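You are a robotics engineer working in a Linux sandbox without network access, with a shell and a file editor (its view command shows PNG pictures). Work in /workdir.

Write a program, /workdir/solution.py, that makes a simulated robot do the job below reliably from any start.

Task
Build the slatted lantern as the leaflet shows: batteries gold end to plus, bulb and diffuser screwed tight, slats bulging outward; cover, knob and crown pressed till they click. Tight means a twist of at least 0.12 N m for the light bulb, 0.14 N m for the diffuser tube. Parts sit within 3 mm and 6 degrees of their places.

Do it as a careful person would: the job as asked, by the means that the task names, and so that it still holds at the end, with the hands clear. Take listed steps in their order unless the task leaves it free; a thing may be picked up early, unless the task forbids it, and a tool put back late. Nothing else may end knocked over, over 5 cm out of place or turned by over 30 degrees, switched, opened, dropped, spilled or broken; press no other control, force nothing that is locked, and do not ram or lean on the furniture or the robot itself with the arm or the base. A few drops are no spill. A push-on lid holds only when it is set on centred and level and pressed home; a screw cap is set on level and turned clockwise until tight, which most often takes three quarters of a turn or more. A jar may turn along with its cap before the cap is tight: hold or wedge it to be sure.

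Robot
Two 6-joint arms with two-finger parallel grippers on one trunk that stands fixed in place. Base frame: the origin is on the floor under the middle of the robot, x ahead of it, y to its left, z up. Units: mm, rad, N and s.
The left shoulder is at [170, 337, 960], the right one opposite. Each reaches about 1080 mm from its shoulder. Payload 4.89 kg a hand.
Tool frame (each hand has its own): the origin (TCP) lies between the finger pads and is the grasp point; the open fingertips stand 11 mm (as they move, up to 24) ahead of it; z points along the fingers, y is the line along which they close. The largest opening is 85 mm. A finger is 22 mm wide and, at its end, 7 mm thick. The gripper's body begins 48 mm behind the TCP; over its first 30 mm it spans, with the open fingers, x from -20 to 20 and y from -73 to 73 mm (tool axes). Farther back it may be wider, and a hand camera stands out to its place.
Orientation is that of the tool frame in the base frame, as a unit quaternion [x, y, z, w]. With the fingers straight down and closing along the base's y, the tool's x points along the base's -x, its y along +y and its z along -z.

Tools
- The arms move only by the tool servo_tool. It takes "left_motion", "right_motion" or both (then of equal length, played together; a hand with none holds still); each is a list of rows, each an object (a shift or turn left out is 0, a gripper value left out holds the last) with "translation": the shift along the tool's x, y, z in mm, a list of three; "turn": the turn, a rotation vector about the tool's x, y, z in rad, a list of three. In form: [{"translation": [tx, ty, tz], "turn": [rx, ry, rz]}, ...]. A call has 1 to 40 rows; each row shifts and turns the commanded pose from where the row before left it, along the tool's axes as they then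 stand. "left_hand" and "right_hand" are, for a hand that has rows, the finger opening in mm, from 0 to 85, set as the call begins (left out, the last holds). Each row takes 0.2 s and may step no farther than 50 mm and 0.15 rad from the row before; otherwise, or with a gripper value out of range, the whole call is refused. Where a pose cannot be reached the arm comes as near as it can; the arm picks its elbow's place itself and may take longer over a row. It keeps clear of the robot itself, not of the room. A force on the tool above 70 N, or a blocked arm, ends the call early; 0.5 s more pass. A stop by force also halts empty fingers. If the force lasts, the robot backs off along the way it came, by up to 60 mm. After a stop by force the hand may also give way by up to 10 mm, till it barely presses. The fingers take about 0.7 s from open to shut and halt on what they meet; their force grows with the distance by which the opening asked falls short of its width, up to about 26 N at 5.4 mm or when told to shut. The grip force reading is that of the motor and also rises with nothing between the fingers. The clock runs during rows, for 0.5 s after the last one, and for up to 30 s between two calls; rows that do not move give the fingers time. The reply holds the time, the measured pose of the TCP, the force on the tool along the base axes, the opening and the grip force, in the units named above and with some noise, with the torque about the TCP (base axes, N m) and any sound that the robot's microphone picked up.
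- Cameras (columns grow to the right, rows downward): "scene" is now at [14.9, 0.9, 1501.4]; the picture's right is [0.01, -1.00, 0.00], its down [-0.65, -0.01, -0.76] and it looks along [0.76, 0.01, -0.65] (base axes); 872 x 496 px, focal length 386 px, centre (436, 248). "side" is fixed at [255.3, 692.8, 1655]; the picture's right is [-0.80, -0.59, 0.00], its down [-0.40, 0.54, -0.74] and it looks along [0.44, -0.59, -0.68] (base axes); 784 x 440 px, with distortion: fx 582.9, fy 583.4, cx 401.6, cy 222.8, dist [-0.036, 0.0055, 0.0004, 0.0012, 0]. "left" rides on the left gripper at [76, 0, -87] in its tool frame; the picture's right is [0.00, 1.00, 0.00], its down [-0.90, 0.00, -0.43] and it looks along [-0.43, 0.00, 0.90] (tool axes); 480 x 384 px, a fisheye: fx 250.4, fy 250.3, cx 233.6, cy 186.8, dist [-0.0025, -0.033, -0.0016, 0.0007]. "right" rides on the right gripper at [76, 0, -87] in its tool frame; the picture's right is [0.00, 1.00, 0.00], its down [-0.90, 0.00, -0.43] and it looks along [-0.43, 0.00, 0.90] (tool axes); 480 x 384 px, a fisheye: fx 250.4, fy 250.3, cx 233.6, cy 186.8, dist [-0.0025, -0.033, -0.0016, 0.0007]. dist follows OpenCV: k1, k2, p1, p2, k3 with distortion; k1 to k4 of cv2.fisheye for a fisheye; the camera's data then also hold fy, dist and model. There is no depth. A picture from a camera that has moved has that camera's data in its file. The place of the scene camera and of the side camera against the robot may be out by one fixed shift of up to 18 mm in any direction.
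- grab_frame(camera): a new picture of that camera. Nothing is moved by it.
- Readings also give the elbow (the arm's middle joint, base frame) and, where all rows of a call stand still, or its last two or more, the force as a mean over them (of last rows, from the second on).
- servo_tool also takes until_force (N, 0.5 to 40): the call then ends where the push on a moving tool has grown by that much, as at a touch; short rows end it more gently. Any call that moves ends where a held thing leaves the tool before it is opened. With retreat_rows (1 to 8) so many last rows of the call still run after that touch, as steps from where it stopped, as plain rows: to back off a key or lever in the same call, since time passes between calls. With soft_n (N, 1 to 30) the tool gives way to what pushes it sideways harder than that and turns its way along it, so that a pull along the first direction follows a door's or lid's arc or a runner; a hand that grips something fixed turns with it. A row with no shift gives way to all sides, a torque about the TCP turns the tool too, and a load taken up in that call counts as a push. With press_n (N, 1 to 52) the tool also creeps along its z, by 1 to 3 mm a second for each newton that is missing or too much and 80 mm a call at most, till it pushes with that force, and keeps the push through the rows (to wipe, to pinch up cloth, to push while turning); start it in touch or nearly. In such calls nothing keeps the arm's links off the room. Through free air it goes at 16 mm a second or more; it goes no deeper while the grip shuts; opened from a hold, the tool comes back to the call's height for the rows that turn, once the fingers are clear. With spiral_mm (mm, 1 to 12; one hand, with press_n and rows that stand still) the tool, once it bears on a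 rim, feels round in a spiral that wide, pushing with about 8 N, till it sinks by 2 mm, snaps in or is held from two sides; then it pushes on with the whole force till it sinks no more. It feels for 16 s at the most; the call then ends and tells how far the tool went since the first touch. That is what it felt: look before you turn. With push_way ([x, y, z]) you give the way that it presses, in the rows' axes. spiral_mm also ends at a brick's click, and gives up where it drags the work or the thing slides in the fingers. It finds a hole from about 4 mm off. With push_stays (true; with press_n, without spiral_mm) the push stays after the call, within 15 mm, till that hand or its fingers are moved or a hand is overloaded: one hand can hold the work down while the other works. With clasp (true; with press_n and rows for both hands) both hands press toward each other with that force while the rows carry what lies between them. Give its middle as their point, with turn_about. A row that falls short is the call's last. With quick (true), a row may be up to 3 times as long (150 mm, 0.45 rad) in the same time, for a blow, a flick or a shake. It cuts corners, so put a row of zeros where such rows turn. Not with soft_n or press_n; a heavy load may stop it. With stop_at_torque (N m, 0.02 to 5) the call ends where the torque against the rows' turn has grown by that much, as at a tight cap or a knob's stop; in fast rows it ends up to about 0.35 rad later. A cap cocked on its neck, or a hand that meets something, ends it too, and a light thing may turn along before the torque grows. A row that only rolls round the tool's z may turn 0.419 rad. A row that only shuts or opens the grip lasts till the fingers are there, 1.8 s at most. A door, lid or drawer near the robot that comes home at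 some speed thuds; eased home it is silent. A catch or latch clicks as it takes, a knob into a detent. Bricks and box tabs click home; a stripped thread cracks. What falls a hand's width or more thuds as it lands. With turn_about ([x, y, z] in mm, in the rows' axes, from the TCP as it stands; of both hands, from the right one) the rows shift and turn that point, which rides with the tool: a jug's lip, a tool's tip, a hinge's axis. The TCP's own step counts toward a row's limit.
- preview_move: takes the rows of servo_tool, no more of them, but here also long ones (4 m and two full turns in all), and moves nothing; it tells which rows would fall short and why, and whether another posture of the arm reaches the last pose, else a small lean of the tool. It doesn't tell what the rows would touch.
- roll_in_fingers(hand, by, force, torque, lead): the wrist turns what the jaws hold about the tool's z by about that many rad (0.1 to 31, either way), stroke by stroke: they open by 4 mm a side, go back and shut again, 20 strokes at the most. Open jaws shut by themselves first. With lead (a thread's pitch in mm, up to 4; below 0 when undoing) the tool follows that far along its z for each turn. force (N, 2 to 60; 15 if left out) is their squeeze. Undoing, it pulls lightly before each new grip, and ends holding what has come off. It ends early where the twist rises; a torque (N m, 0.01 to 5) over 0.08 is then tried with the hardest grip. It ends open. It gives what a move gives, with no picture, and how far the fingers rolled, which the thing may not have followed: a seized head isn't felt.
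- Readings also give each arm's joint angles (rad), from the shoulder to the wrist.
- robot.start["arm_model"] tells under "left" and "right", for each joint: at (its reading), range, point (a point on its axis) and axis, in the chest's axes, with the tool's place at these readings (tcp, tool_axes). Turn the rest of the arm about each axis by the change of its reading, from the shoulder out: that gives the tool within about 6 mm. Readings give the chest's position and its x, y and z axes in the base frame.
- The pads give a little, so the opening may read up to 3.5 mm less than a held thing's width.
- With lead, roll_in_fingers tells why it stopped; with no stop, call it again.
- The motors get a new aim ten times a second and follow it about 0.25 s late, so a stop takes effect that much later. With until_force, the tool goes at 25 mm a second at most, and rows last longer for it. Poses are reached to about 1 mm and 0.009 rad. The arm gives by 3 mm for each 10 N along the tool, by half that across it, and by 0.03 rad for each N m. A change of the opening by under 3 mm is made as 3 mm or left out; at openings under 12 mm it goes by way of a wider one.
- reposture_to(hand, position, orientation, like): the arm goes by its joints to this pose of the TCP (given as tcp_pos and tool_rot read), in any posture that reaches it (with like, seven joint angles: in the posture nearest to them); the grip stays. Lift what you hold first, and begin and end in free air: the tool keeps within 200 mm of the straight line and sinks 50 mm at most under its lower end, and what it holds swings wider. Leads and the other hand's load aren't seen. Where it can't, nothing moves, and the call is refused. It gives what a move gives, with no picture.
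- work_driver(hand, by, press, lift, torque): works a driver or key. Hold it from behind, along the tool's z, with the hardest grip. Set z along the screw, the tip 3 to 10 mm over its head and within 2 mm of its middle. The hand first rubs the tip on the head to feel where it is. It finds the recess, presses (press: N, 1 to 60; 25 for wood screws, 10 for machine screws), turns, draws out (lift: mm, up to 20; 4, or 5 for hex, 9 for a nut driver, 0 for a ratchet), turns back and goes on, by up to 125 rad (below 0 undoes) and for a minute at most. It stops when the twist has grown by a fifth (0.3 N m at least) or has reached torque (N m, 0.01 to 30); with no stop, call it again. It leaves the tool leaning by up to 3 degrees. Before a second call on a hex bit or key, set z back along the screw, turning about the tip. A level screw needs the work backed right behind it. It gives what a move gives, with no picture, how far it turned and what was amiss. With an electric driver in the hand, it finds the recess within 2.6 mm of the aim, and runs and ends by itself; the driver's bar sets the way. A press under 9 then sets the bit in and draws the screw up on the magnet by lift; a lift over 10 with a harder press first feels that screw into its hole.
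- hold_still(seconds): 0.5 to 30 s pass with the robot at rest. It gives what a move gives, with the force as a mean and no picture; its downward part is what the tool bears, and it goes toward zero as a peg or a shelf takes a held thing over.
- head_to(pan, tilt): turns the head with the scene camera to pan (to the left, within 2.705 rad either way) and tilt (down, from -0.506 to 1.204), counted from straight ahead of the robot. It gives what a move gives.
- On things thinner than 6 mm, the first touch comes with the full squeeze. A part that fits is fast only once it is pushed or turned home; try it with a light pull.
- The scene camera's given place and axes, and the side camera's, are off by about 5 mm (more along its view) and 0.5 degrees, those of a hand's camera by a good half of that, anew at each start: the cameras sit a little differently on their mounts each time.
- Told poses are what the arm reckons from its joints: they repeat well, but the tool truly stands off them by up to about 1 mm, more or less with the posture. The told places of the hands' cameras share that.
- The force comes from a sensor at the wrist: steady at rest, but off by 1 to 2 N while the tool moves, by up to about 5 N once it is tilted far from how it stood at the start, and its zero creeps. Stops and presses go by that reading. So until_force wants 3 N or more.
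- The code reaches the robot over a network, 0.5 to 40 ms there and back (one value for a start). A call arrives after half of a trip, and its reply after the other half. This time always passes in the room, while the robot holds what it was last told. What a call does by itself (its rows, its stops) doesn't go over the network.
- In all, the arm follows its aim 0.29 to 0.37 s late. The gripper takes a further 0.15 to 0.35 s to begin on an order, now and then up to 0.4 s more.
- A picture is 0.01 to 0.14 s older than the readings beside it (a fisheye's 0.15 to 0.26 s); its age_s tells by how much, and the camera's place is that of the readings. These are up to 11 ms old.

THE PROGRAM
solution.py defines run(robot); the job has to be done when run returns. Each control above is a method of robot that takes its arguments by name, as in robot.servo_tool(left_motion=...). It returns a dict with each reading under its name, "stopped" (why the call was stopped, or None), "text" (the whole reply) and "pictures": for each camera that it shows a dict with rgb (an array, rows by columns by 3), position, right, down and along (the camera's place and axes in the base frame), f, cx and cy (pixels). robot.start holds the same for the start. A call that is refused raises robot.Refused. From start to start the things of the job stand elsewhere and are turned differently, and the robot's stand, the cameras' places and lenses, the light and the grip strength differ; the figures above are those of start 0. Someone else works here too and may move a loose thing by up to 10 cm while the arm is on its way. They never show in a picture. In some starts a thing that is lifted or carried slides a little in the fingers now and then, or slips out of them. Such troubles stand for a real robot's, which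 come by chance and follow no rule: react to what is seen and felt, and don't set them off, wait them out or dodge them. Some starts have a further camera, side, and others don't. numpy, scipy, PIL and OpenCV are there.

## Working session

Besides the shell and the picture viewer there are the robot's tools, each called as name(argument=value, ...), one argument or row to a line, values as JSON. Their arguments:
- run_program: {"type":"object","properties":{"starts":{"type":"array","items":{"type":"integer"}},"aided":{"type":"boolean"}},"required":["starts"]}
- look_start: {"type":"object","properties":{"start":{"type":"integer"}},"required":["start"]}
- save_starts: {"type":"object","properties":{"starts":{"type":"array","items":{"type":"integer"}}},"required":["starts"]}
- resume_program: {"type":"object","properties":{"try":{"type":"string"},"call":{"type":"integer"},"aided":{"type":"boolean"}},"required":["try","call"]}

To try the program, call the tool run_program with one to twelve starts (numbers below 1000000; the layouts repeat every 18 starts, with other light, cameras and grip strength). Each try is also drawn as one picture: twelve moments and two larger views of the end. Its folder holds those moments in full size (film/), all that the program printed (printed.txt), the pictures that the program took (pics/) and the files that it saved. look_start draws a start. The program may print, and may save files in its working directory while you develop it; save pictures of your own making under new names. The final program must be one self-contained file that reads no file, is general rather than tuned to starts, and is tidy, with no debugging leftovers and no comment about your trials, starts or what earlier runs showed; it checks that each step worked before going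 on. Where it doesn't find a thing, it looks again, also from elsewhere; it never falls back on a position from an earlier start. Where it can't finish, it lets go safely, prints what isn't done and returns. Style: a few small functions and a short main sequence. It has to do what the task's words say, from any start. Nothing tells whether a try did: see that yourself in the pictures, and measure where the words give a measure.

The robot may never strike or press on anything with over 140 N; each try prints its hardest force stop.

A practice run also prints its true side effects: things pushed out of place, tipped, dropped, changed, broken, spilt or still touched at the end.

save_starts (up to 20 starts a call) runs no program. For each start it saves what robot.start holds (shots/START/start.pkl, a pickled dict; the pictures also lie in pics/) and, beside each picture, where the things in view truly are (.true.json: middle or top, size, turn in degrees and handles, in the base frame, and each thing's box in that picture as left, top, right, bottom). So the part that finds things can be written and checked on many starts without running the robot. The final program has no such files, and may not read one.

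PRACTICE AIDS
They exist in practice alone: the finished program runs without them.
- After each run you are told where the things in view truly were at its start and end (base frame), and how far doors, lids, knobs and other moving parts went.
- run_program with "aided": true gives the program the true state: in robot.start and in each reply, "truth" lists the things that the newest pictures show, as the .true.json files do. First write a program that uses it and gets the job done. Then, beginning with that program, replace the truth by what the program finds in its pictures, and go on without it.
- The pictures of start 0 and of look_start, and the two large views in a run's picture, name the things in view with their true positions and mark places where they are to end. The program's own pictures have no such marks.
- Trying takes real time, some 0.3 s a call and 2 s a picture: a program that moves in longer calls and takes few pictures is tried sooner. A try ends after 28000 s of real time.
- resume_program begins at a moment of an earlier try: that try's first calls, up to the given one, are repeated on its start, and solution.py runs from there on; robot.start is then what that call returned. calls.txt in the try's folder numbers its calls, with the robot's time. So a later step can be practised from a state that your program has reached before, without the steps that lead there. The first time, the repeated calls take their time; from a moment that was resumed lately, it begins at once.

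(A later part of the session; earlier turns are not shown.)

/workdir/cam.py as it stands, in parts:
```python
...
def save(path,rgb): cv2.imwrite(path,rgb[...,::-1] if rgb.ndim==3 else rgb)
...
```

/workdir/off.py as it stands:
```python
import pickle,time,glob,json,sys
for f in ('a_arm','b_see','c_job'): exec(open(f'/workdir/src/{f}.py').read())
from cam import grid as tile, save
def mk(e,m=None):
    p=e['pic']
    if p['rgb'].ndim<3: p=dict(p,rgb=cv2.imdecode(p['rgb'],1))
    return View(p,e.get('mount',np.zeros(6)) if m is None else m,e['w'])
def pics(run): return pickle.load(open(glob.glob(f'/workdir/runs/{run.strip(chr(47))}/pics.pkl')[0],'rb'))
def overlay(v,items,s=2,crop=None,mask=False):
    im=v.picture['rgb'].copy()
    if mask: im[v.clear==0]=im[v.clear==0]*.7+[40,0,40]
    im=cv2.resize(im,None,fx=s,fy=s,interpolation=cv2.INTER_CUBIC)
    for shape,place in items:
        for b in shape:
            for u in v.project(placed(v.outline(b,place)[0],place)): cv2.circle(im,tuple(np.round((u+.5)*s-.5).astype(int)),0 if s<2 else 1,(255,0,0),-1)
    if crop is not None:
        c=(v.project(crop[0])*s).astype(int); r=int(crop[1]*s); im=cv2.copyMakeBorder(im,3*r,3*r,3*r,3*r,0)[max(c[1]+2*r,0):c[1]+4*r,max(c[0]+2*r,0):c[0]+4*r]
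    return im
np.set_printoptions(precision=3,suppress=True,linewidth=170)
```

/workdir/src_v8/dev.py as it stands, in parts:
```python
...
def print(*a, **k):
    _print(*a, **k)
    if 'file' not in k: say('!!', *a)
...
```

run_program(
  starts=[81,82,83,84,85,86,87,88,89,90,91,92],
)

```text
start 81: the program ran to its end; ended at 1714 s after 935 calls; force stops 0; side effects: none; picture: runs/034_start81/film.png
truly, at the start (base frame, mm): lantern base middle [818.0, -2.0, 773.0], turned -91.0 degrees; pale slat middle [874.0, 356.0, 816.0], turned -179.0 degrees; dark slat middle [877.0, 226.0, 816.0], turned -179.0 degrees; pale slat middle [875.0, 314.0, 816.0], turned -179.0 degrees; dark slat middle [878.0, 182.0, 816.0], turned -179.0 degrees; pale slat middle [876.0, 270.0, 816.0], turned -179.0 degrees; dark slat middle [774.0, 353.0, 816.0], turned -179.0 degrees; pale slat middle [776.0, 265.0, 816.0], turned -179.0 degrees; dark slat middle [775.0, 312.0, 816.0], turned -179.0 degrees; pale slat middle [778.0, 180.0, 816.0], turned -179.0 degrees; dark slat middle [777.0, 221.0, 816.0], turned -179.0 degrees; reflector ring middle [793.0, -180.0, 750.0], turned -90.0 degrees; lantern battery middle [779.0, -364.0, 751.0], turned -90.0 degrees; lantern battery middle [729.0, -364.0, 751.0], turned -90.0 degrees; battery cover middle [749.0, -265.0, 754.0], turned -54.0 degrees; dimmer knob middle [730.0, -180.0, 752.0], turned -90.0 degrees
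truly, at the end (base frame, mm): lantern base middle [754.0, -6.0, 773.0], turned -85.0 degrees; pale slat middle [734.0, -45.0, 831.0], turned -139.0 degrees; dark slat middle [759.0, 56.0, 832.0], turned 113.0 degrees; pale slat middle [728.0, 29.0, 831.0], turned 149.0 degrees; dark slat middle [830.0, 37.0, 831.0], turned 41.0 degrees; pale slat middle [806.0, -62.0, 831.0], turned -67.0 degrees; dark slat middle [719.0, -7.0, 832.0], turned -175.0 degrees; pale slat middle [797.0, 58.0, 831.0], turned 77.0 degrees; dark slat middle [766.0, -64.0, 832.0], turned -103.0 degrees; pale slat middle [845.0, 2.0, 831.0], turned 5.0 degrees; dark slat middle [836.0, -36.0, 831.0], turned -31.0 degrees; reflector ring middle [781.0, -4.0, 794.0], turned -90.0 degrees; lantern battery middle [680.0, 17.0, 768.0], turned -86.0 degrees; lantern battery middle [662.0, 16.0, 768.0], turned -86.0 degrees; battery cover middle [671.0, 16.0, 770.0], turned -86.0 degrees; dimmer knob middle [677.0, -62.0, 769.0], turned 4.0 degrees
fit_crown: the crown is not where it was seen

start 82: the program ran to its end; ended at 1786 s after 930 calls; force stops 0; side effects: none; picture: runs/034_start82/film.png
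truly, at the start (base frame, mm): lantern base middle [814.0, 60.0, 773.0], turned -91.0 degrees; pale slat middle [845.0, 394.0, 816.0], turned -172.0 degrees; dark slat middle [862.0, 266.0, 816.0], turned -172.0 degrees; pale slat middle [850.0, 353.0, 816.0], turned -172.0 degrees; dark slat middle [868.0, 222.0, 816.0], turned -172.0 degrees; pale slat middle [856.0, 309.0, 816.0], turned -172.0 degrees; dark slat middle [746.0, 380.0, 816.0], turned -172.0 degrees; pale slat middle [758.0, 293.0, 816.0], turned -172.0 degrees; dark slat middle [751.0, 339.0, 816.0], turned -172.0 degrees; pale slat middle [769.0, 208.0, 816.0], turned -172.0 degrees; dark slat middle [764.0, 249.0, 816.0], turned -172.0 degrees; reflector ring middle [792.0, -130.0, 750.0], turned -90.0 degrees; lantern battery middle [778.0, -314.0, 751.0], turned -90.0 degrees; lantern battery middle [728.0, -314.0, 751.0], turned -90.0 degrees; battery cover middle [734.0, -218.0, 754.0], turned -90.0 degrees; dimmer knob middle [729.0, -130.0, 752.0], turned -90.0 degrees
truly, at the end (base frame, mm): lantern base middle [765.0, 59.0, 773.0], turned -89.0 degrees; pale slat middle [742.0, 22.0, 831.0], turned -143.0 degrees; dark slat middle [774.0, 119.0, 832.0], turned 109.0 degrees; pale slat middle [741.0, 96.0, 831.0], turned 145.0 degrees; dark slat middle [844.0, 97.0, 831.0], turned 37.0 degrees; pale slat middle [813.0, -1.0, 831.0], turned -71.0 degrees; dark slat middle [729.0, 60.0, 832.0], turned -179.0 degrees; pale slat middle [812.0, 119.0, 831.0], turned 73.0 degrees; dark slat middle [774.0, -1.0, 831.0], turned -107.0 degrees; pale slat middle [856.0, 60.0, 831.0], turned 1.0 degrees; dark slat middle [843.0, 21.0, 832.0], turned -35.0 degrees; reflector ring middle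 [793.0, 59.0, 794.0], turned -90.0 degrees; lantern battery middle [692.0, 87.0, 768.0], turned -90.0 degrees; lantern battery middle [675.0, 87.0, 768.0], turned -90.0 degrees; battery cover middle [683.0, 86.0, 770.0], turned -89.0 degrees; dimmer knob middle [684.0, 8.0, 769.0], turned 0.0 degrees

start 83: the program ran to its end; ended at 1997 s after 1087 calls; force stops 0; side effects: none; picture: runs/034_start83/film.png
truly, at the start (base frame, mm): lantern base middle [737.0, 47.0, 773.0], turned -92.0 degrees; pale slat middle [752.0, 401.0, 816.0], turned -177.0 degrees; dark slat middle [758.0, 271.0, 816.0], turned -177.0 degrees; pale slat middle [754.0, 359.0, 816.0], turned -177.0 degrees; dark slat middle [760.0, 227.0, 816.0], turned -177.0 degrees; pale slat middle [756.0, 315.0, 816.0], turned -177.0 degrees; dark slat middle [652.0, 396.0, 816.0], turned -177.0 degrees; pale slat middle [657.0, 308.0, 816.0], turned -177.0 degrees; dark slat middle [654.0, 355.0, 816.0], turned -177.0 degrees; pale slat middle [661.0, 223.0, 816.0], turned -177.0 degrees; dark slat middle [659.0, 264.0, 816.0], turned -177.0 degrees; reflector ring middle [693.0, -130.0, 750.0], turned -90.0 degrees; lantern battery middle [679.0, -314.0, 751.0], turned -90.0 degrees; lantern battery middle [629.0, -314.0, 751.0], turned -90.0 degrees; battery cover middle [662.0, -224.0, 754.0], turned -56.0 degrees; dimmer knob middle [630.0, -130.0, 752.0], turned -90.0 degrees
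truly, at the end (base frame, mm): lantern base middle [737.0, 46.0, 773.0], turned -92.0 degrees; pale slat middle [716.0, 84.0, 831.0], turned 142.0 degrees; dark slat middle [813.0, 5.0, 832.0], turned -38.0 degrees; pale slat middle [713.0, 10.0, 831.0], turned -146.0 degrees; dark slat middle [818.0, 78.0, 832.0], turned 34.0 degrees; pale slat middle [787.0, 104.0, 831.0], turned 70.0 degrees; dark slat middle [702.0, 47.0, 831.0], turned 178.0 degrees; pale slat middle [782.0, -16.0, 831.0], turned -74.0 degrees; dark slat middle [744.0, -14.0, 831.0], turned -110.0 degrees; pale slat middle [828.0, 44.0, 832.0], turned -2.0 degrees; dark slat middle [750.0, 106.0, 832.0], turned 106.0 degrees; reflector ring middle [765.0, 45.0, 794.0], turned -90.0 degrees; lantern battery middle [666.0, 77.0, 768.0], turned -92.0 degrees; lantern battery middle [648.0, 78.0, 768.0], turned -93.0 degrees; battery cover middle [657.0, 77.0, 770.0], turned -92.0 degrees; dimmer knob middle [654.0, -1.0, 769.0], turned -3.0 degrees
fit_cap: the cover is not where it was seen
fit_slat: the slat slipped out of the fingers
fit_slat: the slat is not to be seen

start 84: the program ran to its end; ended at 1682 s after 919 calls; force stops 0; side effects: none; picture: runs/034_start84/film.png
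truly, at the start (base frame, mm): lantern base middle [841.0, 60.0, 773.0], turned -87.0 degrees; pale slat middle [875.0, 383.0, 816.0], turned 173.0 degrees; dark slat middle [860.0, 254.0, 816.0], turned 173.0 degrees; pale slat middle [870.0, 342.0, 816.0], turned 173.0 degrees; dark slat middle [855.0, 211.0, 816.0], turned 173.0 degrees; pale slat middle [865.0, 298.0, 816.0], turned 173.0 degrees; dark slat middle [776.0, 394.0, 816.0], turned 173.0 degrees; pale slat middle [766.0, 307.0, 816.0], turned 173.0 degrees; dark slat middle [771.0, 353.0, 816.0], turned 173.0 degrees; pale slat middle [756.0, 222.0, 816.0], turned 173.0 degrees; dark slat middle [761.0, 263.0, 816.0], turned 173.0 degrees; reflector ring middle [793.0, -130.0, 750.0], turned -90.0 degrees; lantern battery middle [779.0, -314.0, 751.0], turned -90.0 degrees; lantern battery middle [729.0, -314.0, 751.0], turned -90.0 degrees; battery cover middle [743.0, -236.0, 754.0], turned -173.0 degrees; dimmer knob middle [730.0, -130.0, 752.0], turned -90.0 degrees
truly, at the end (base frame, mm): lantern base middle [765.0, 59.0, 773.0], turned -87.0 degrees; pale slat middle [744.0, 21.0, 831.0], turned -140.0 degrees; dark slat middle [770.0, 120.0, 831.0], turned 111.0 degrees; pale slat middle [740.0, 94.0, 831.0], turned 147.0 degrees; dark slat middle [841.0, 102.0, 832.0], turned 39.0 degrees; pale slat middle [816.0, 2.0, 831.0], turned -69.0 degrees; dark slat middle [730.0, 57.0, 831.0], turned -177.0 degrees; pale slat middle [808.0, 121.0, 831.0], turned 75.0 degrees; dark slat middle [777.0, 0.0, 831.0], turned -105.0 degrees; pale slat middle [856.0, 65.0, 831.0], turned 4.0 degrees; dark slat middle [846.0, 27.0, 831.0], turned -33.0 degrees; reflector ring middle [793.0, 61.0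, 794.0], turned -90.0 degrees; lantern battery middle [691.0, 83.0, 768.0], turned -87.0 degrees; lantern battery middle [673.0, 82.0, 768.0], turned -86.0 degrees; battery cover middle [682.0, 82.0, 770.0], turned -87.0 degrees; dimmer knob middle [687.0, 4.0, 769.0], turned 3.0 degrees

start 85: the program ran to its end; ended at 1728 s after 909 calls; force stops 0; side effects: none; picture: runs/034_start85/film.png
truly, at the start (base frame, mm): lantern base middle [898.0, -36.0, 773.0], turned -91.0 degrees; pale slat middle [896.0, 300.0, 816.0], turned -173.0 degrees; dark slat middle [911.0, 172.0, 816.0], turned -173.0 degrees; pale slat middle [901.0, 259.0, 816.0], turned -173.0 degrees; dark slat middle [917.0, 128.0, 816.0], turned -173.0 degrees; pale slat middle [906.0, 216.0, 816.0], turned -173.0 degrees; dark slat middle [796.0, 288.0, 816.0], turned -173.0 degrees; pale slat middle [807.0, 201.0, 816.0], turned -173.0 degrees; dark slat middle [801.0, 247.0, 816.0], turned -173.0 degrees; pale slat middle [817.0, 116.0, 816.0], turned -173.0 degrees; dark slat middle [812.0, 157.0, 816.0], turned -173.0 degrees; reflector ring middle [845.0, -224.0, 750.0], turned -90.0 degrees; lantern battery middle [830.0, -408.0, 751.0], turned -90.0 degrees; lantern battery middle [780.0, -408.0, 751.0], turned -90.0 degrees; battery cover middle [787.0, -311.0, 754.0], turned -90.0 degrees; dimmer knob middle [782.0, -223.0, 752.0], turned -90.0 degrees
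truly, at the end (base frame, mm): lantern base middle [734.0, -36.0, 772.0], turned -89.0 degrees; pale slat middle [710.0, -73.0, 830.0], turned -143.0 degrees; dark slat middle [739.0, 24.0, 830.0], turned 109.0 degrees; pale slat middle [709.0, -1.0, 830.0], turned 145.0 degrees; dark slat middle [812.0, -72.0, 831.0], turned -35.0 degrees; pale slat middle [781.0, -95.0, 831.0], turned -71.0 degrees; dark slat middle [698.0, -37.0, 830.0], turned -179.0 degrees; pale slat middle [778.0, 25.0, 831.0], turned 73.0 degrees; dark slat middle [742.0, -96.0, 830.0], turned -107.0 degrees; pale slat middle [824.0, -35.0, 832.0], turned 1.0 degrees; dark slat middle [811.0, 2.0, 831.0], turned 37.0 degrees; reflector ring middle [761.0, -36.0, 793.0], turned -90.0 degrees; lantern battery middle [662.0, -8.0, 765.0], turned -89.0 degrees; lantern battery middle [644.0, -9.0, 765.0], turned -89.0 degrees; battery cover middle [653.0, -9.0, 768.0], turned -89.0 degrees; dimmer knob middle [654.0, -87.0, 766.0], turned 1.0 degrees

start 86: the program ran to its end; ended at 1710 s after 935 calls; force stops 0; side effects: none; picture: runs/034_start86/film.png
truly, at the start (base frame, mm): lantern base middle [795.0, 40.0, 773.0], turned -90.0 degrees; pale slat middle [819.0, 397.0, 816.0], turned 177.0 degrees; dark slat middle [813.0, 267.0, 816.0], turned 177.0 degrees; pale slat middle [817.0, 355.0, 816.0], turned 177.0 degrees; dark slat middle [811.0, 223.0, 816.0], turned 177.0 degrees; pale slat middle [815.0, 311.0, 816.0], turned 177.0 degrees; dark slat middle [719.0, 401.0, 816.0], turned 177.0 degrees; pale slat middle [715.0, 313.0, 816.0], turned 177.0 degrees; dark slat middle [717.0, 360.0, 816.0], turned 177.0 degrees; pale slat middle [711.0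, 228.0, 816.0], turned 177.0 degrees; dark slat middle [713.0, 269.0, 816.0], turned 177.0 degrees; reflector ring middle [743.0, -130.0, 750.0], turned -90.0 degrees; lantern battery middle [729.0, -314.0, 751.0], turned -90.0 degrees; lantern battery middle [679.0, -314.0, 751.0], turned -90.0 degrees; battery cover middle [704.0, -204.0, 754.0], turned 14.0 degrees; dimmer knob middle [680.0, -130.0, 752.0], turned -90.0 degrees
truly, at the end (base frame, mm): lantern base middle [775.0, 41.0, 773.0], turned -90.0 degrees; pale slat middle [752.0, 4.0, 831.0], turned -144.0 degrees; dark slat middle [853.0, 2.0, 832.0], turned -36.0 degrees; pale slat middle [752.0, 78.0, 831.0], turned 144.0 degrees; dark slat middle [854.0, 78.0, 831.0], turned 36.0 degrees; pale slat middle [823.0, 101.0, 831.0], turned 72.0 degrees; dark slat middle [740.0, 41.0, 831.0], turned -180.0 degrees; pale slat middle [822.0, -19.0, 831.0], turned -72.0 degrees; dark slat middle [783.0, -19.0, 831.0], turned -108.0 degrees; pale slat middle [866.0, 41.0, 831.0], turned 0.0 degrees; dark slat middle [783.0, 101.0, 831.0], turned 108.0 degrees; reflector ring middle [803.0, 42.0, 794.0], turned -91.0 degrees; lantern battery middle [703.0, 70.0, 768.0], turned -90.0 degrees; lantern battery middle [685.0, 70.0, 768.0], turned -90.0 degrees; battery cover middle [694.0, 69.0, 770.0], turned 90.0 degrees; dimmer knob middle [694.0, -9.0, 769.0], turned 0.0 degrees

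start 87: the program ran to its end; ended at 1794 s after 1013 calls; force stops 0; side effects: none; picture: runs/034_start87/film.png
truly, at the start (base frame, mm): lantern base middle [836.0, 51.0, 773.0], turned -91.0 degrees; pale slat middle [853.0, 398.0, 816.0], turned -178.0 degrees; dark slat middle [859.0, 268.0, 816.0], turned -178.0 degrees; pale slat middle [855.0, 356.0, 816.0], turned -178.0 degrees; dark slat middle [860.0, 224.0, 816.0], turned -178.0 degrees; pale slat middle [857.0, 312.0, 816.0], turned -178.0 degrees; dark slat middle [754.0, 394.0, 816.0], turned -178.0 degrees; pale slat middle [757.0, 306.0, 816.0], turned -178.0 degrees; dark slat middle [755.0, 352.0, 816.0], turned -178.0 degrees; pale slat middle [760.0, 220.0, 816.0], turned -178.0 degrees; dark slat middle [759.0, 262.0, 816.0], turned -178.0 degrees; reflector ring middle [790.0, -133.0, 750.0], turned -90.0 degrees; lantern battery middle [775.0, -317.0, 751.0], turned -90.0 degrees; lantern battery middle [725.0, -317.0, 751.0], turned -90.0 degrees; battery cover middle [728.0, -242.0, 754.0], turned -90.0 degrees; dimmer knob middle [727.0, -133.0, 752.0], turned -90.0 degrees
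truly, at the end (base frame, mm): lantern base middle [769.0, 51.0, 773.0], turned -91.0 degrees; pale slat middle [746.0, 15.0, 831.0], turned -145.0 degrees; dark slat middle [777.0, 111.0, 832.0], turned 107.0 degrees; pale slat middle [746.0, 87.0, 832.0], turned 143.0 degrees; dark slat middle [848.0, 87.0, 831.0], turned 35.0 degrees; pale slat middle [816.0, -10.0, 831.0], turned -73.0 degrees; dark slat middle [734.0, 52.0, 831.0], turned 179.0 degrees; pale slat middle [817.0, 111.0, 831.0], turned 71.0 degrees; dark slat middle [777.0, -9.0, 831.0], turned -109.0 degrees; pale slat middle [860.0, 50.0, 831.0], turned -1.0 degrees; dark slat middle [847.0, 12.0, 832.0], turned -37.0 degrees; reflector ring middle [797.0, 52.0, 794.0], turned -91.0 degrees; lantern battery middle [697.0, 81.0, 768.0], turned -91.0 degrees; lantern battery middle [679.0, 81.0, 768.0], turned -90.0 degrees; battery cover middle [688.0, 80.0, 770.0], turned -91.0 degrees; dimmer knob middle [687.0, 2.0, 769.0], turned -67.0 degrees
fit_battery: the battery is not where it was seen
fit_cap: the knob is not where it was seen

start 88: the program ran to its end; ended at 2102 s after 1141 calls; force stops 0; side effects: none; picture: runs/034_start88/film.png
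truly, at the start (base frame, mm): lantern base middle [815.0, 55.0, 773.0], turned -95.0 degrees; pale slat middle [853.0, 391.0, 816.0], turned -176.0 degrees; dark slat middle [861.0, 262.0, 816.0], turned -176.0 degrees; pale slat middle [856.0, 349.0, 816.0], turned -176.0 degrees; dark slat middle [864.0, 218.0, 816.0], turned -176.0 degrees; pale slat middle [858.0, 305.0, 816.0], turned -176.0 degrees; dark slat middle [753.0, 384.0, 816.0], turned -176.0 degrees; pale slat middle [759.0, 297.0, 816.0], turned -176.0 degrees; dark slat middle [756.0, 343.0, 816.0], turned -176.0 degrees; pale slat middle [764.0, 211.0, 816.0], turned -176.0 degrees; dark slat middle [761.0, 253.0, 816.0], turned -176.0 degrees; reflector ring middle [797.0, -126.0, 750.0], turned -89.0 degrees; lantern battery middle [784.0, -310.0, 751.0], turned -89.0 degrees; lantern battery middle [734.0, -311.0, 751.0], turned -89.0 degrees; battery cover middle [742.0, -226.0, 754.0], turned 135.0 degrees; dimmer knob middle [734.0, -126.0, 752.0], turned -89.0 degrees
truly, at the end (base frame, mm): lantern base middle [765.0, 53.0, 773.0], turned -91.0 degrees; pale slat middle [742.0, 17.0, 831.0], turned -145.0 degrees; dark slat middle [775.0, 113.0, 831.0], turned 107.0 degrees; pale slat middle [743.0, 91.0, 831.0], turned 143.0 degrees; dark slat middle [846.0, 87.0, 832.0], turned 35.0 degrees; pale slat middle [812.0, -8.0, 831.0], turned -73.0 degrees; dark slat middle [731.0, 52.0, 832.0], turned 179.0 degrees; pale slat middle [813.0, 113.0, 832.0], turned 71.0 degrees; dark slat middle [773.0, -7.0, 831.0], turned -109.0 degrees; pale slat middle [857.0, 51.0, 831.0], turned -2.0 degrees; dark slat middle [844.0, 14.0, 831.0], turned -38.0 degrees; reflector ring middle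 [793.0, 52.0, 794.0], turned -90.0 degrees; lantern battery middle [694.0, 83.0, 768.0], turned -92.0 degrees; lantern battery middle [676.0, 84.0, 768.0], turned -91.0 degrees; battery cover middle [685.0, 83.0, 770.0], turned 89.0 degrees; dimmer knob middle [683.0, 5.0, 769.0], turned -1.0 degrees

start 89: the program ran to its end; ended at 1715 s after 893 calls; force stops 0; side effects: none; picture: runs/034_start89/film.png
truly, at the start (base frame, mm): lantern base middle [834.0, 53.0, 773.0], turned -86.0 degrees; pale slat middle [855.0, 399.0, 816.0], turned -177.0 degrees; dark slat middle [861.0, 270.0, 816.0], turned -177.0 degrees; pale slat middle [857.0, 358.0, 816.0], turned -177.0 degrees; dark slat middle [864.0, 226.0, 816.0], turned -177.0 degrees; pale slat middle [859.0, 314.0, 816.0], turned -177.0 degrees; dark slat middle [755.0, 394.0, 816.0], turned -177.0 degrees; pale slat middle [759.0, 306.0, 816.0], turned -177.0 degrees; dark slat middle [757.0, 353.0, 816.0], turned -177.0 degrees; pale slat middle [764.0, 221.0, 816.0], turned -177.0 degrees; dark slat middle [762.0, 262.0, 816.0], turned -177.0 degrees; reflector ring middle [793.0, -130.0, 750.0], turned -90.0 degrees; lantern battery middle [779.0, -314.0, 751.0], turned -90.0 degrees; lantern battery middle [729.0, -314.0, 751.0], turned -90.0 degrees; battery cover middle [756.0, -237.0, 754.0], turned -99.0 degrees; dimmer knob middle [730.0, -130.0, 752.0], turned -90.0 degrees
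truly, at the end (base frame, mm): lantern base middle [769.0, 53.0, 773.0], turned -87.0 degrees; pale slat middle [749.0, 14.0, 832.0], turned -141.0 degrees; dark slat middle [775.0, 113.0, 831.0], turned 111.0 degrees; pale slat middle [745.0, 89.0, 831.0], turned 147.0 degrees; dark slat middle [847.0, 93.0, 832.0], turned 39.0 degrees; pale slat middle [820.0, -4.0, 831.0], turned -69.0 degrees; dark slat middle [735.0, 49.0, 832.0], turned -177.0 degrees; pale slat middle [815.0, 115.0, 832.0], turned 75.0 degrees; dark slat middle [781.0, -6.0, 831.0], turned -105.0 degrees; pale slat middle [860.0, 58.0, 831.0], turned 3.0 degrees; dark slat middle [850.0, 20.0, 831.0], turned -33.0 degrees; reflector ring middle [797.0, 55.0, 794.0], turned -91.0 degrees; lantern battery middle [696.0, 78.0, 768.0], turned -87.0 degrees; lantern battery middle [678.0, 77.0, 768.0], turned -87.0 degrees; battery cover middle [687.0, 77.0, 770.0], turned -87.0 degrees; dimmer knob middle [691.0, -1.0, 769.0], turned 3.0 degrees

start 90: the program ran to its end; ended at 1752 s after 910 calls; force stops 0; side effects: none; picture: runs/034_start90/film.png
truly, at the start (base frame, mm): lantern base middle [834.0, 59.0, 773.0], turned -91.0 degrees; pale slat middle [860.0, 382.0, 816.0], turned 180.0 degrees; dark slat middle [860.0, 253.0, 816.0], turned 180.0 degrees; pale slat middle [860.0, 341.0, 816.0], turned 180.0 degrees; dark slat middle [860.0, 209.0, 816.0], turned 180.0 degrees; pale slat middle [860.0, 297.0, 816.0], turned 180.0 degrees; dark slat middle [760.0, 383.0, 816.0], turned 180.0 degrees; pale slat middle [760.0, 295.0, 816.0], turned 180.0 degrees; dark slat middle [760.0, 341.0, 816.0], turned 180.0 degrees; pale slat middle [760.0,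 209.0, 816.0], turned 180.0 degrees; dark slat middle [760.0, 251.0, 816.0], turned 180.0 degrees; reflector ring middle [797.0, -131.0, 750.0], turned -89.0 degrees; lantern battery middle [784.0, -315.0, 751.0], turned -89.0 degrees; lantern battery middle [734.0, -316.0, 751.0], turned -89.0 degrees; battery cover middle [739.0, -219.0, 754.0], turned -89.0 degrees; dimmer knob middle [734.0, -132.0, 752.0], turned -89.0 degrees
truly, at the end (base frame, mm): lantern base middle [766.0, 59.0, 773.0], turned -89.0 degrees; pale slat middle [744.0, 21.0, 831.0], turned -143.0 degrees; dark slat middle [773.0, 119.0, 831.0], turned 109.0 degrees; pale slat middle [742.0, 95.0, 831.0], turned 145.0 degrees; dark slat middle [843.0, 99.0, 832.0], turned 37.0 degrees; pale slat middle [816.0, 0.0, 832.0], turned -71.0 degrees; dark slat middle [731.0, 58.0, 831.0], turned -179.0 degrees; pale slat middle [812.0, 119.0, 831.0], turned 73.0 degrees; dark slat middle [777.0, -2.0, 832.0], turned -107.0 degrees; pale slat middle [857.0, 60.0, 831.0], turned 1.0 degrees; dark slat middle [846.0, 23.0, 831.0], turned -35.0 degrees; reflector ring middle [793.0, 59.0, 794.0], turned -91.0 degrees; lantern battery middle [693.0, 86.0, 768.0], turned -89.0 degrees; lantern battery middle [675.0, 86.0, 768.0], turned -89.0 degrees; battery cover middle [684.0, 85.0, 770.0], turned -89.0 degrees; dimmer knob middle [686.0, 7.0, 769.0], turned 2.0 degrees

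start 91: the program ran to its end; ended at 1755 s after 968 calls; force stops 0; side effects: none; picture: runs/034_start91/film.png
truly, at the start (base frame, mm): lantern base middle [730.0, -42.0, 773.0], turned -94.0 degrees; pale slat middle [779.0, 277.0, 816.0], turned 180.0 degrees; dark slat middle [779.0, 147.0, 816.0], turned -180.0 degrees; pale slat middle [779.0, 235.0, 816.0], turned -180.0 degrees; dark slat middle [779.0, 103.0, 816.0], turned -180.0 degrees; pale slat middle [779.0, 191.0, 816.0], turned -180.0 degrees; dark slat middle [679.0, 277.0, 816.0], turned 180.0 degrees; pale slat middle [679.0, 189.0, 816.0], turned 180.0 degrees; dark slat middle [679.0, 235.0, 816.0], turned -180.0 degrees; pale slat middle [679.0, 103.0, 816.0], turned -180.0 degrees; dark slat middle [679.0, 145.0, 816.0], turned 180.0 degrees; reflector ring middle [693.0, -230.0, 750.0], turned -90.0 degrees; lantern battery middle [679.0, -414.0, 751.0], turned -90.0 degrees; lantern battery middle [629.0, -414.0, 751.0], turned -90.0 degrees; battery cover middle [674.0, -304.0, 754.0], turned 38.0 degrees; dimmer knob middle [630.0, -230.0, 752.0], turned -90.0 degrees
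truly, at the end (base frame, mm): lantern base middle [728.0, -40.0, 773.0], turned -92.0 degrees; pale slat middle [703.0, -76.0, 831.0], turned -146.0 degrees; dark slat middle [804.0, -82.0, 832.0], turned -38.0 degrees; pale slat middle [707.0, -1.0, 832.0], turned 142.0 degrees; dark slat middle [808.0, -7.0, 831.0], turned 34.0 degrees; pale slat middle [777.0, 18.0, 831.0], turned 70.0 degrees; dark slat middle [692.0, -37.0, 832.0], turned 178.0 degrees; pale slat middle [773.0, -102.0, 831.0], turned -74.0 degrees; dark slat middle [735.0, -101.0, 832.0], turned -110.0 degrees; pale slat middle [818.0, -44.0, 831.0], turned -2.0 degrees; dark slat middle [739.0, 19.0, 831.0], turned 106.0 degrees; reflector ring middle [755.0, -41.0, 794.0], turned -90.0 degrees; lantern battery middle [657.0, -9.0, 768.0], turned -93.0 degrees; lantern battery middle [639.0, -8.0, 768.0], turned -92.0 degrees; battery cover middle [648.0, -9.0, 770.0], turned 88.0 degrees; dimmer knob middle [645.0, -87.0, 769.0], turned -2.0 degrees

start 92: the program ran to its end; ended at 1739 s after 905 calls; force stops 0; side effects: none; picture: runs/034_start92/film.png
truly, at the start (base frame, mm): lantern base middle [746.0, -5.0, 773.0], turned -87.0 degrees; pale slat middle [771.0, 317.0, 816.0], turned 175.0 degrees; dark slat middle [759.0, 188.0, 816.0], turned 175.0 degrees; pale slat middle [767.0, 276.0, 816.0], turned 175.0 degrees; dark slat middle [755.0, 144.0, 816.0], turned 175.0 degrees; pale slat middle [763.0, 232.0, 816.0], turned 175.0 degrees; dark slat middle [672.0, 326.0, 816.0], turned 175.0 degrees; pale slat middle [664.0, 238.0, 816.0], turned 175.0 degrees; dark slat middle [668.0, 285.0, 816.0], turned 175.0 degrees; pale slat middle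 [656.0, 153.0, 816.0], turned 175.0 degrees; dark slat middle [660.0, 195.0, 816.0], turned 175.0 degrees; reflector ring middle [693.0, -180.0, 750.0], turned -90.0 degrees; lantern battery middle [679.0, -364.0, 751.0], turned -90.0 degrees; lantern battery middle [629.0, -364.0, 751.0], turned -90.0 degrees; battery cover middle [624.0, -246.0, 754.0], turned -88.0 degrees; dimmer knob middle [630.0, -180.0, 752.0], turned -90.0 degrees
truly, at the end (base frame, mm): lantern base middle [747.0, -5.0, 773.0], turned -88.0 degrees; pale slat middle [725.0, -43.0, 831.0], turned -142.0 degrees; dark slat middle [826.0, -40.0, 832.0], turned -34.0 degrees; pale slat middle [722.0, 31.0, 831.0], turned 146.0 degrees; dark slat middle [824.0, 35.0, 831.0], turned 38.0 degrees; pale slat middle [792.0, 57.0, 831.0], turned 74.0 degrees; dark slat middle [711.0, -7.0, 831.0], turned -177.0 degrees; pale slat middle [796.0, -63.0, 831.0], turned -70.0 degrees; dark slat middle [758.0, -65.0, 831.0], turned -106.0 degrees; pale slat middle [838.0, -1.0, 831.0], turned 2.0 degrees; dark slat middle [753.0, 55.0, 831.0], turned 110.0 degrees; reflector ring middle [774.0, -4.0, 794.0], turned -90.0 degrees; lantern battery middle [656.0, 20.0, 768.0], turned -87.0 degrees; lantern battery middle [674.0, 21.0, 768.0], turned -88.0 degrees; battery cover middle [665.0, 20.0, 770.0], turned -88.0 degrees; dimmer knob middle [668.0, -58.0, 769.0], turned -86.0 degrees
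```

```bash
cd /workdir; ls runs/034_start81/film; python3 -c "
from PIL import Image
print(Image.open('runs/034_start81/film.png').size)
import glob
print([Image.open(f).size for f in sorted(glob.glob('runs/034_start81/film/*'))][-3:])"
```

```text
00_0s.png
01_55s.png
02_94s.png
03_154s.png
04_250s.png
05_358s.png
06_588s.png
07_814s.png
08_1002s.png
09_1240s.png
10_1449s.png
11_1714s.png
(1280, 1000)
[(640, 400), (640, 400), (640, 400)]
```

View /workdir/runs/034_start83/film.png

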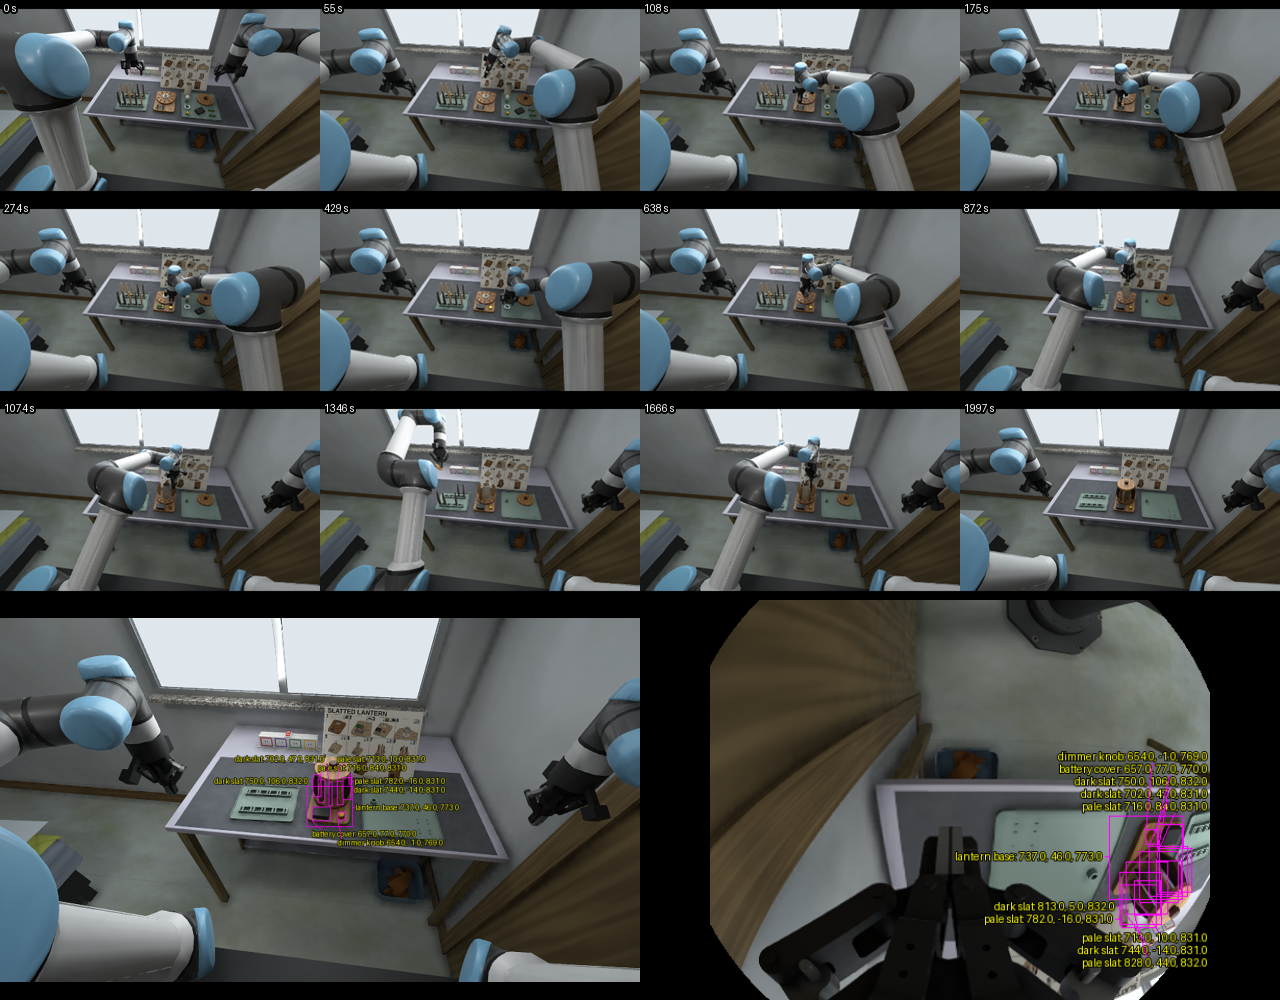

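```bash
cd /workdir; cat > mont.py <<'EOF'
import sys,glob
from PIL import Image, ImageDraw
run=sys.argv[1]; ds=sorted(glob.glob(f'runs/{run}_start*'), key=lambda d:int(d.split('start')[1]))
W=Image.new('RGB',(4*420,3*330))
for i,d in enumerate(ds):
    im=Image.open(sorted(glob.glob(d+'/film/*'))[-1]).convert('RGB').crop((215,105,425,270)).resize((420,330),Image.LANCZOS)
    ImageDraw.Draw(im).text((4,4),d[-7:],fill=(255,255,0)); W.paste(im,(i%4*420,i//4*330))
W.save('v.png')
EOF
python3 mont.py 034; for s in 81 82 83 84 85 86 87 88 89 90 91 92; do echo $s $(cat runs/034_start$s/printed.txt | tr '\n' '|'); done; ls runs/034_start88 runs/034_start88/pics | head -20
```

```text
81 fit_crown: the crown is not where it was seen|
82
83 fit_cap: the cover is not where it was seen|fit_slat: the slat slipped out of the fingers|fit_slat: the slat is not to be seen|
84
85
86
87 fit_battery: the battery is not where it was seen|fit_cap: the knob is not where it was seen|
88
89
90
91
92
runs/034_start88:
calls.txt
film
film.png
pics
printed.txt
solution.py

runs/034_start88/pics:
000_left.json
000_left.png
000_right.json
000_right.png
000_scene.json
000_scene.png
000_side.json
000_side.png
005_left.json
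005_left.png
007_left.json
```

View /workdir/v.png

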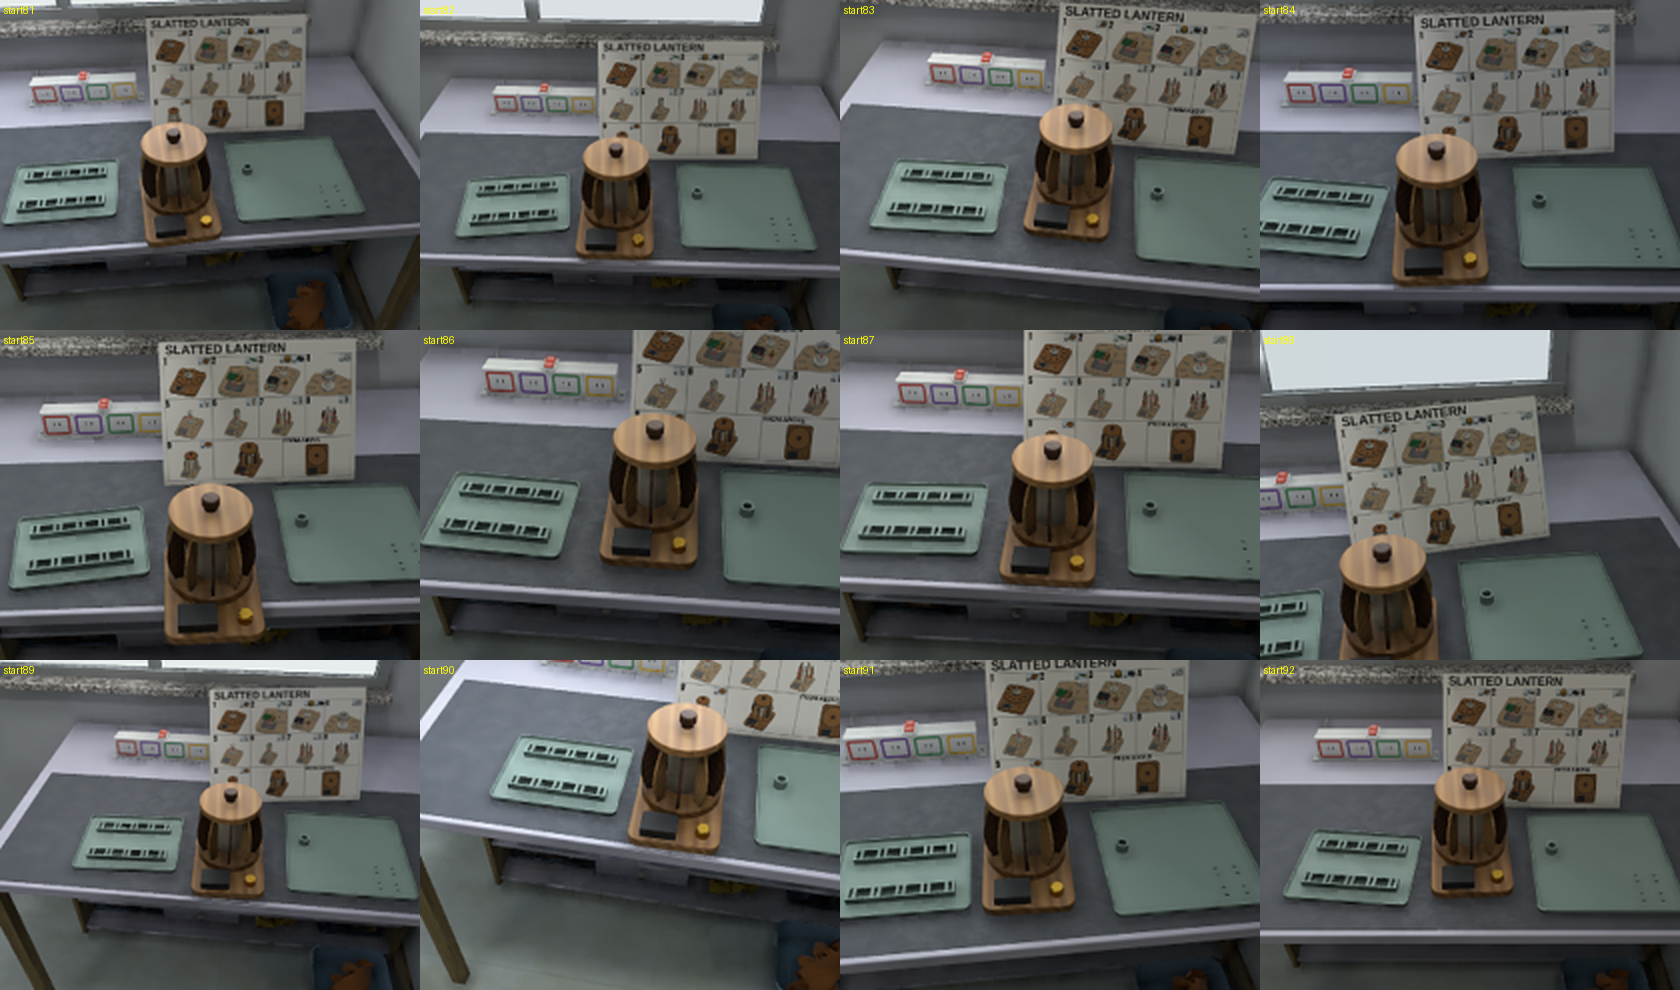

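```bash
cd /workdir; cat rp.py | head -40; for s in 88 84 83; do echo "== $s"; grep -v servo_tool runs/034_start$s/calls.txt | awk '{printf "%s:%d%s ", $1,$2,($4=="grab_frame"?"":"R")}' | cut -c1-1500; echo; done
```

```text
# replay of the left hand's base measurements from the pictures of an unaided run
from off import *
import os
def load(run):
    out=[]
    for f in sorted(glob.glob(f'/workdir/runs/{run}/pics/*.json'),key=lambda f:int(os.path.basename(f).split('_')[0])):
        n,cam=os.path.basename(f)[:-5].split('_')
        if cam in('left','right') and int(n)>0:
            p={k:(np.array(v) if isinstance(v,list) else v) for k,v in json.load(open(f)).items()}; p['rgb']=cv2.imread(f[:-5]+'.png')[...,::-1].copy(); out.append((int(n),cam,p))
    return out
def calib(pp):
    vs=[View(p,np.zeros(6),85) for p in pp[:7]]; base=base_in(vs[:2],TABLE); vs=vs[2:]
    mount,seen=np.zeros(6),[best_fit([v],SLOTS,around(base,6))[1] for v in vs]
    base=fit(vs,SLOTS+[SOCKET],base,(0,1,2,3),(12,3,2,1.5,1.5),mount,seen); return base,mount
def hand_of(v):
    R=v.told*CAMERA_AXES.inv(); return as_place(v.picture['position']-R.apply(CAMERA),R)
if __name__=='__main__':
    L=load('024_start49'); left=[(n,p) for n,c,p in L if c=='left']; base,mount=calib([p for n,p in left]); print(base,mount)
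    pickle.dump((base,mount),open('c49.pkl','wb'))
    class A: pass
    job=A(); job.base=at((758,-34,base[2]),np.radians(-7)); job.fitted=[('tube',at(34.5*UP)),('knob',at(vec(SHAFT,20.5))),('cover',at(vec(HOLDER,20),PI/2))]
    sl=left[10:]
    for k in range(0,len(sl),4):
        for n,p in sl[k+2:k+4]:
            v=View(p,mount,4.8); arm=A(); arm.place=hand_of(v); arm.held=Held('slat','',None,at(-129*UP))
            ok=measure_base(job,arm,v); print(n,ok,job.base[:4].round(3),round(agreement([v],SLOTS+[SOCKET,PLATE],job.base),2),len(v.edges(SLOTS+[SOCKET,PLATE],job.base,2)[0]))
            if n in(824,831): pickle.dump((v,job.base.copy()),open(f'v{n}.pkl','wb'))
        a=np.arctan2(*placed(arm.place[:3],inverse(job.base))[1::-1]); job.fitted.append(('slat',slat_spot(nearest(0,a,PI/5))))
== 88
4:5 6:7 8:10 10:13 12:17 14:20 16:23 19:28 21:30 23:32 26:39 28:41 30:43 32:47 34:51 36:54 38:56 41:62 43:64 45:66 47:72 54:84 64:102 71:109 91:149 97:157 107:176 114:184 133:219 140:227 149:243 157:252 187:307 190:314 201:335 208:343 242:400 249:411 252:415 259:423 269:440 276:447 300:491 307:499 314:513 321:520 399:652 407:661 501:817 503:825 505:828 507:832 510:858 518:867 537:966R 538:992R 543:1013R 560:1037 567:1045 573:1061 580:1068 600:1167R 615:1194 622:1202 634:1226 638:1230 662:1280 669:1287 680:1310 687:1317 715:1370 722:1377 733:1401 740:1408 765:1456 769:1460 775:1474 782:1482 807:1530 814:1537 824:1558 831:1565 856:1613 863:1620 873:1641 880:1649 904:1697 911:1705 922:1729 926:1732 950:1780 957:1788 967:1807 974:1815 1002:1866 1009:1874 1020:1898 1027:1906 1053:1955 1059:1961 1070:1982 1078:1990 1102:2036 1104:2038 1106:2041 1113:2049 1120:2063 1127:2071 

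== 84
4:5 6:7 8:9 10:13 12:16 14:20 16:22 19:27 21:29 23:31 26:38 28:40 30:43 32:46 34:50 36:54 38:56 41:61 43:63 45:65 47:71 54:83 64:101 69:106 85:139 92:147 103:167 107:170 121:199 128:207 135:221 142:228 178:287 185:295 195:316 202:323 233:377 241:390 244:393 251:401 261:418 268:425 294:470 301:479 308:493 315:500 337:604R 338:630R 355:656 363:665 373:685 377:689 399:788R 417:819 424:826 435:849 443:857 472:911 476:915 483:932 490:939 519:991 526:999 535:1020 542:1027 566:1073 573:1081 583:1099 590:1106 611:1148 614:1152 620:1168 627:1175 651:1220 655:1224 665:1244 669:1247 697:1299 704:1306 715:1330 722:1337 750:1390 757:1397 763:1411 770:1418 792:1461 796:1465 807:1490 811:1493 838:1543 842:1546 852:1566 859:1573 882:1620 884:1621 886:1625 893:1632 899:1646 906:1653 

== 83
4:4 6:6 8:9 10:12 12:16 14:20 16:22 19:27 21:29 23:31 26:38 28:40 30:42 32:46 34:49 36:53 38:55 41:60 43:62 45:64 47:70 54:83 64:101 71:108 91:148 98:156 108:174 115:182 131:213 138:221 144:234 151:241 186:301 193:313 200:323 202:325 204:327 206:329 208:331 210:336 214:344 224:363 231:370 259:419 267:428 277:445 284:452 304:490 308:495 315:510 318:512 333:605R 334:630R 350:654 357:662 367:681 375:690 392:785R 410:814 417:821 430:847 437:854 465:908 470:913 476:929 483:936 520:1001 527:1008 538:1032 545:1039 574:1092 578:1096 589:1111 591:1113 593:1116 595:1118 597:1120 599:1123 601:1125 603:1151 605:1153 607:1155 609:1159 616:1166 626:1186 633:1193 662:1245 664:1247 666:1249 668:1253 670:1256 672:1258 674:1262 676:1264 678:1266 683:1273 685:1275 687:1278 689:1280 691:1282 693:1285 695:1287 698:1315 705:1323 750:1414 752:1422 754:1426 756:1429 759:1439 766:1447 793:1496 801:1504 812:1527 819:1534 843:1582 847:1586 858:1612 866:1620 893:1672 900:1680 910:1699 917:1706 941:1752 948:1759 959:1783 963:1786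 988:1833 995:1841 1005:1861 1012:1868 1041:1922 1043:1924 1045:1928 1052:1935 1062:1954 1069:1961 
```

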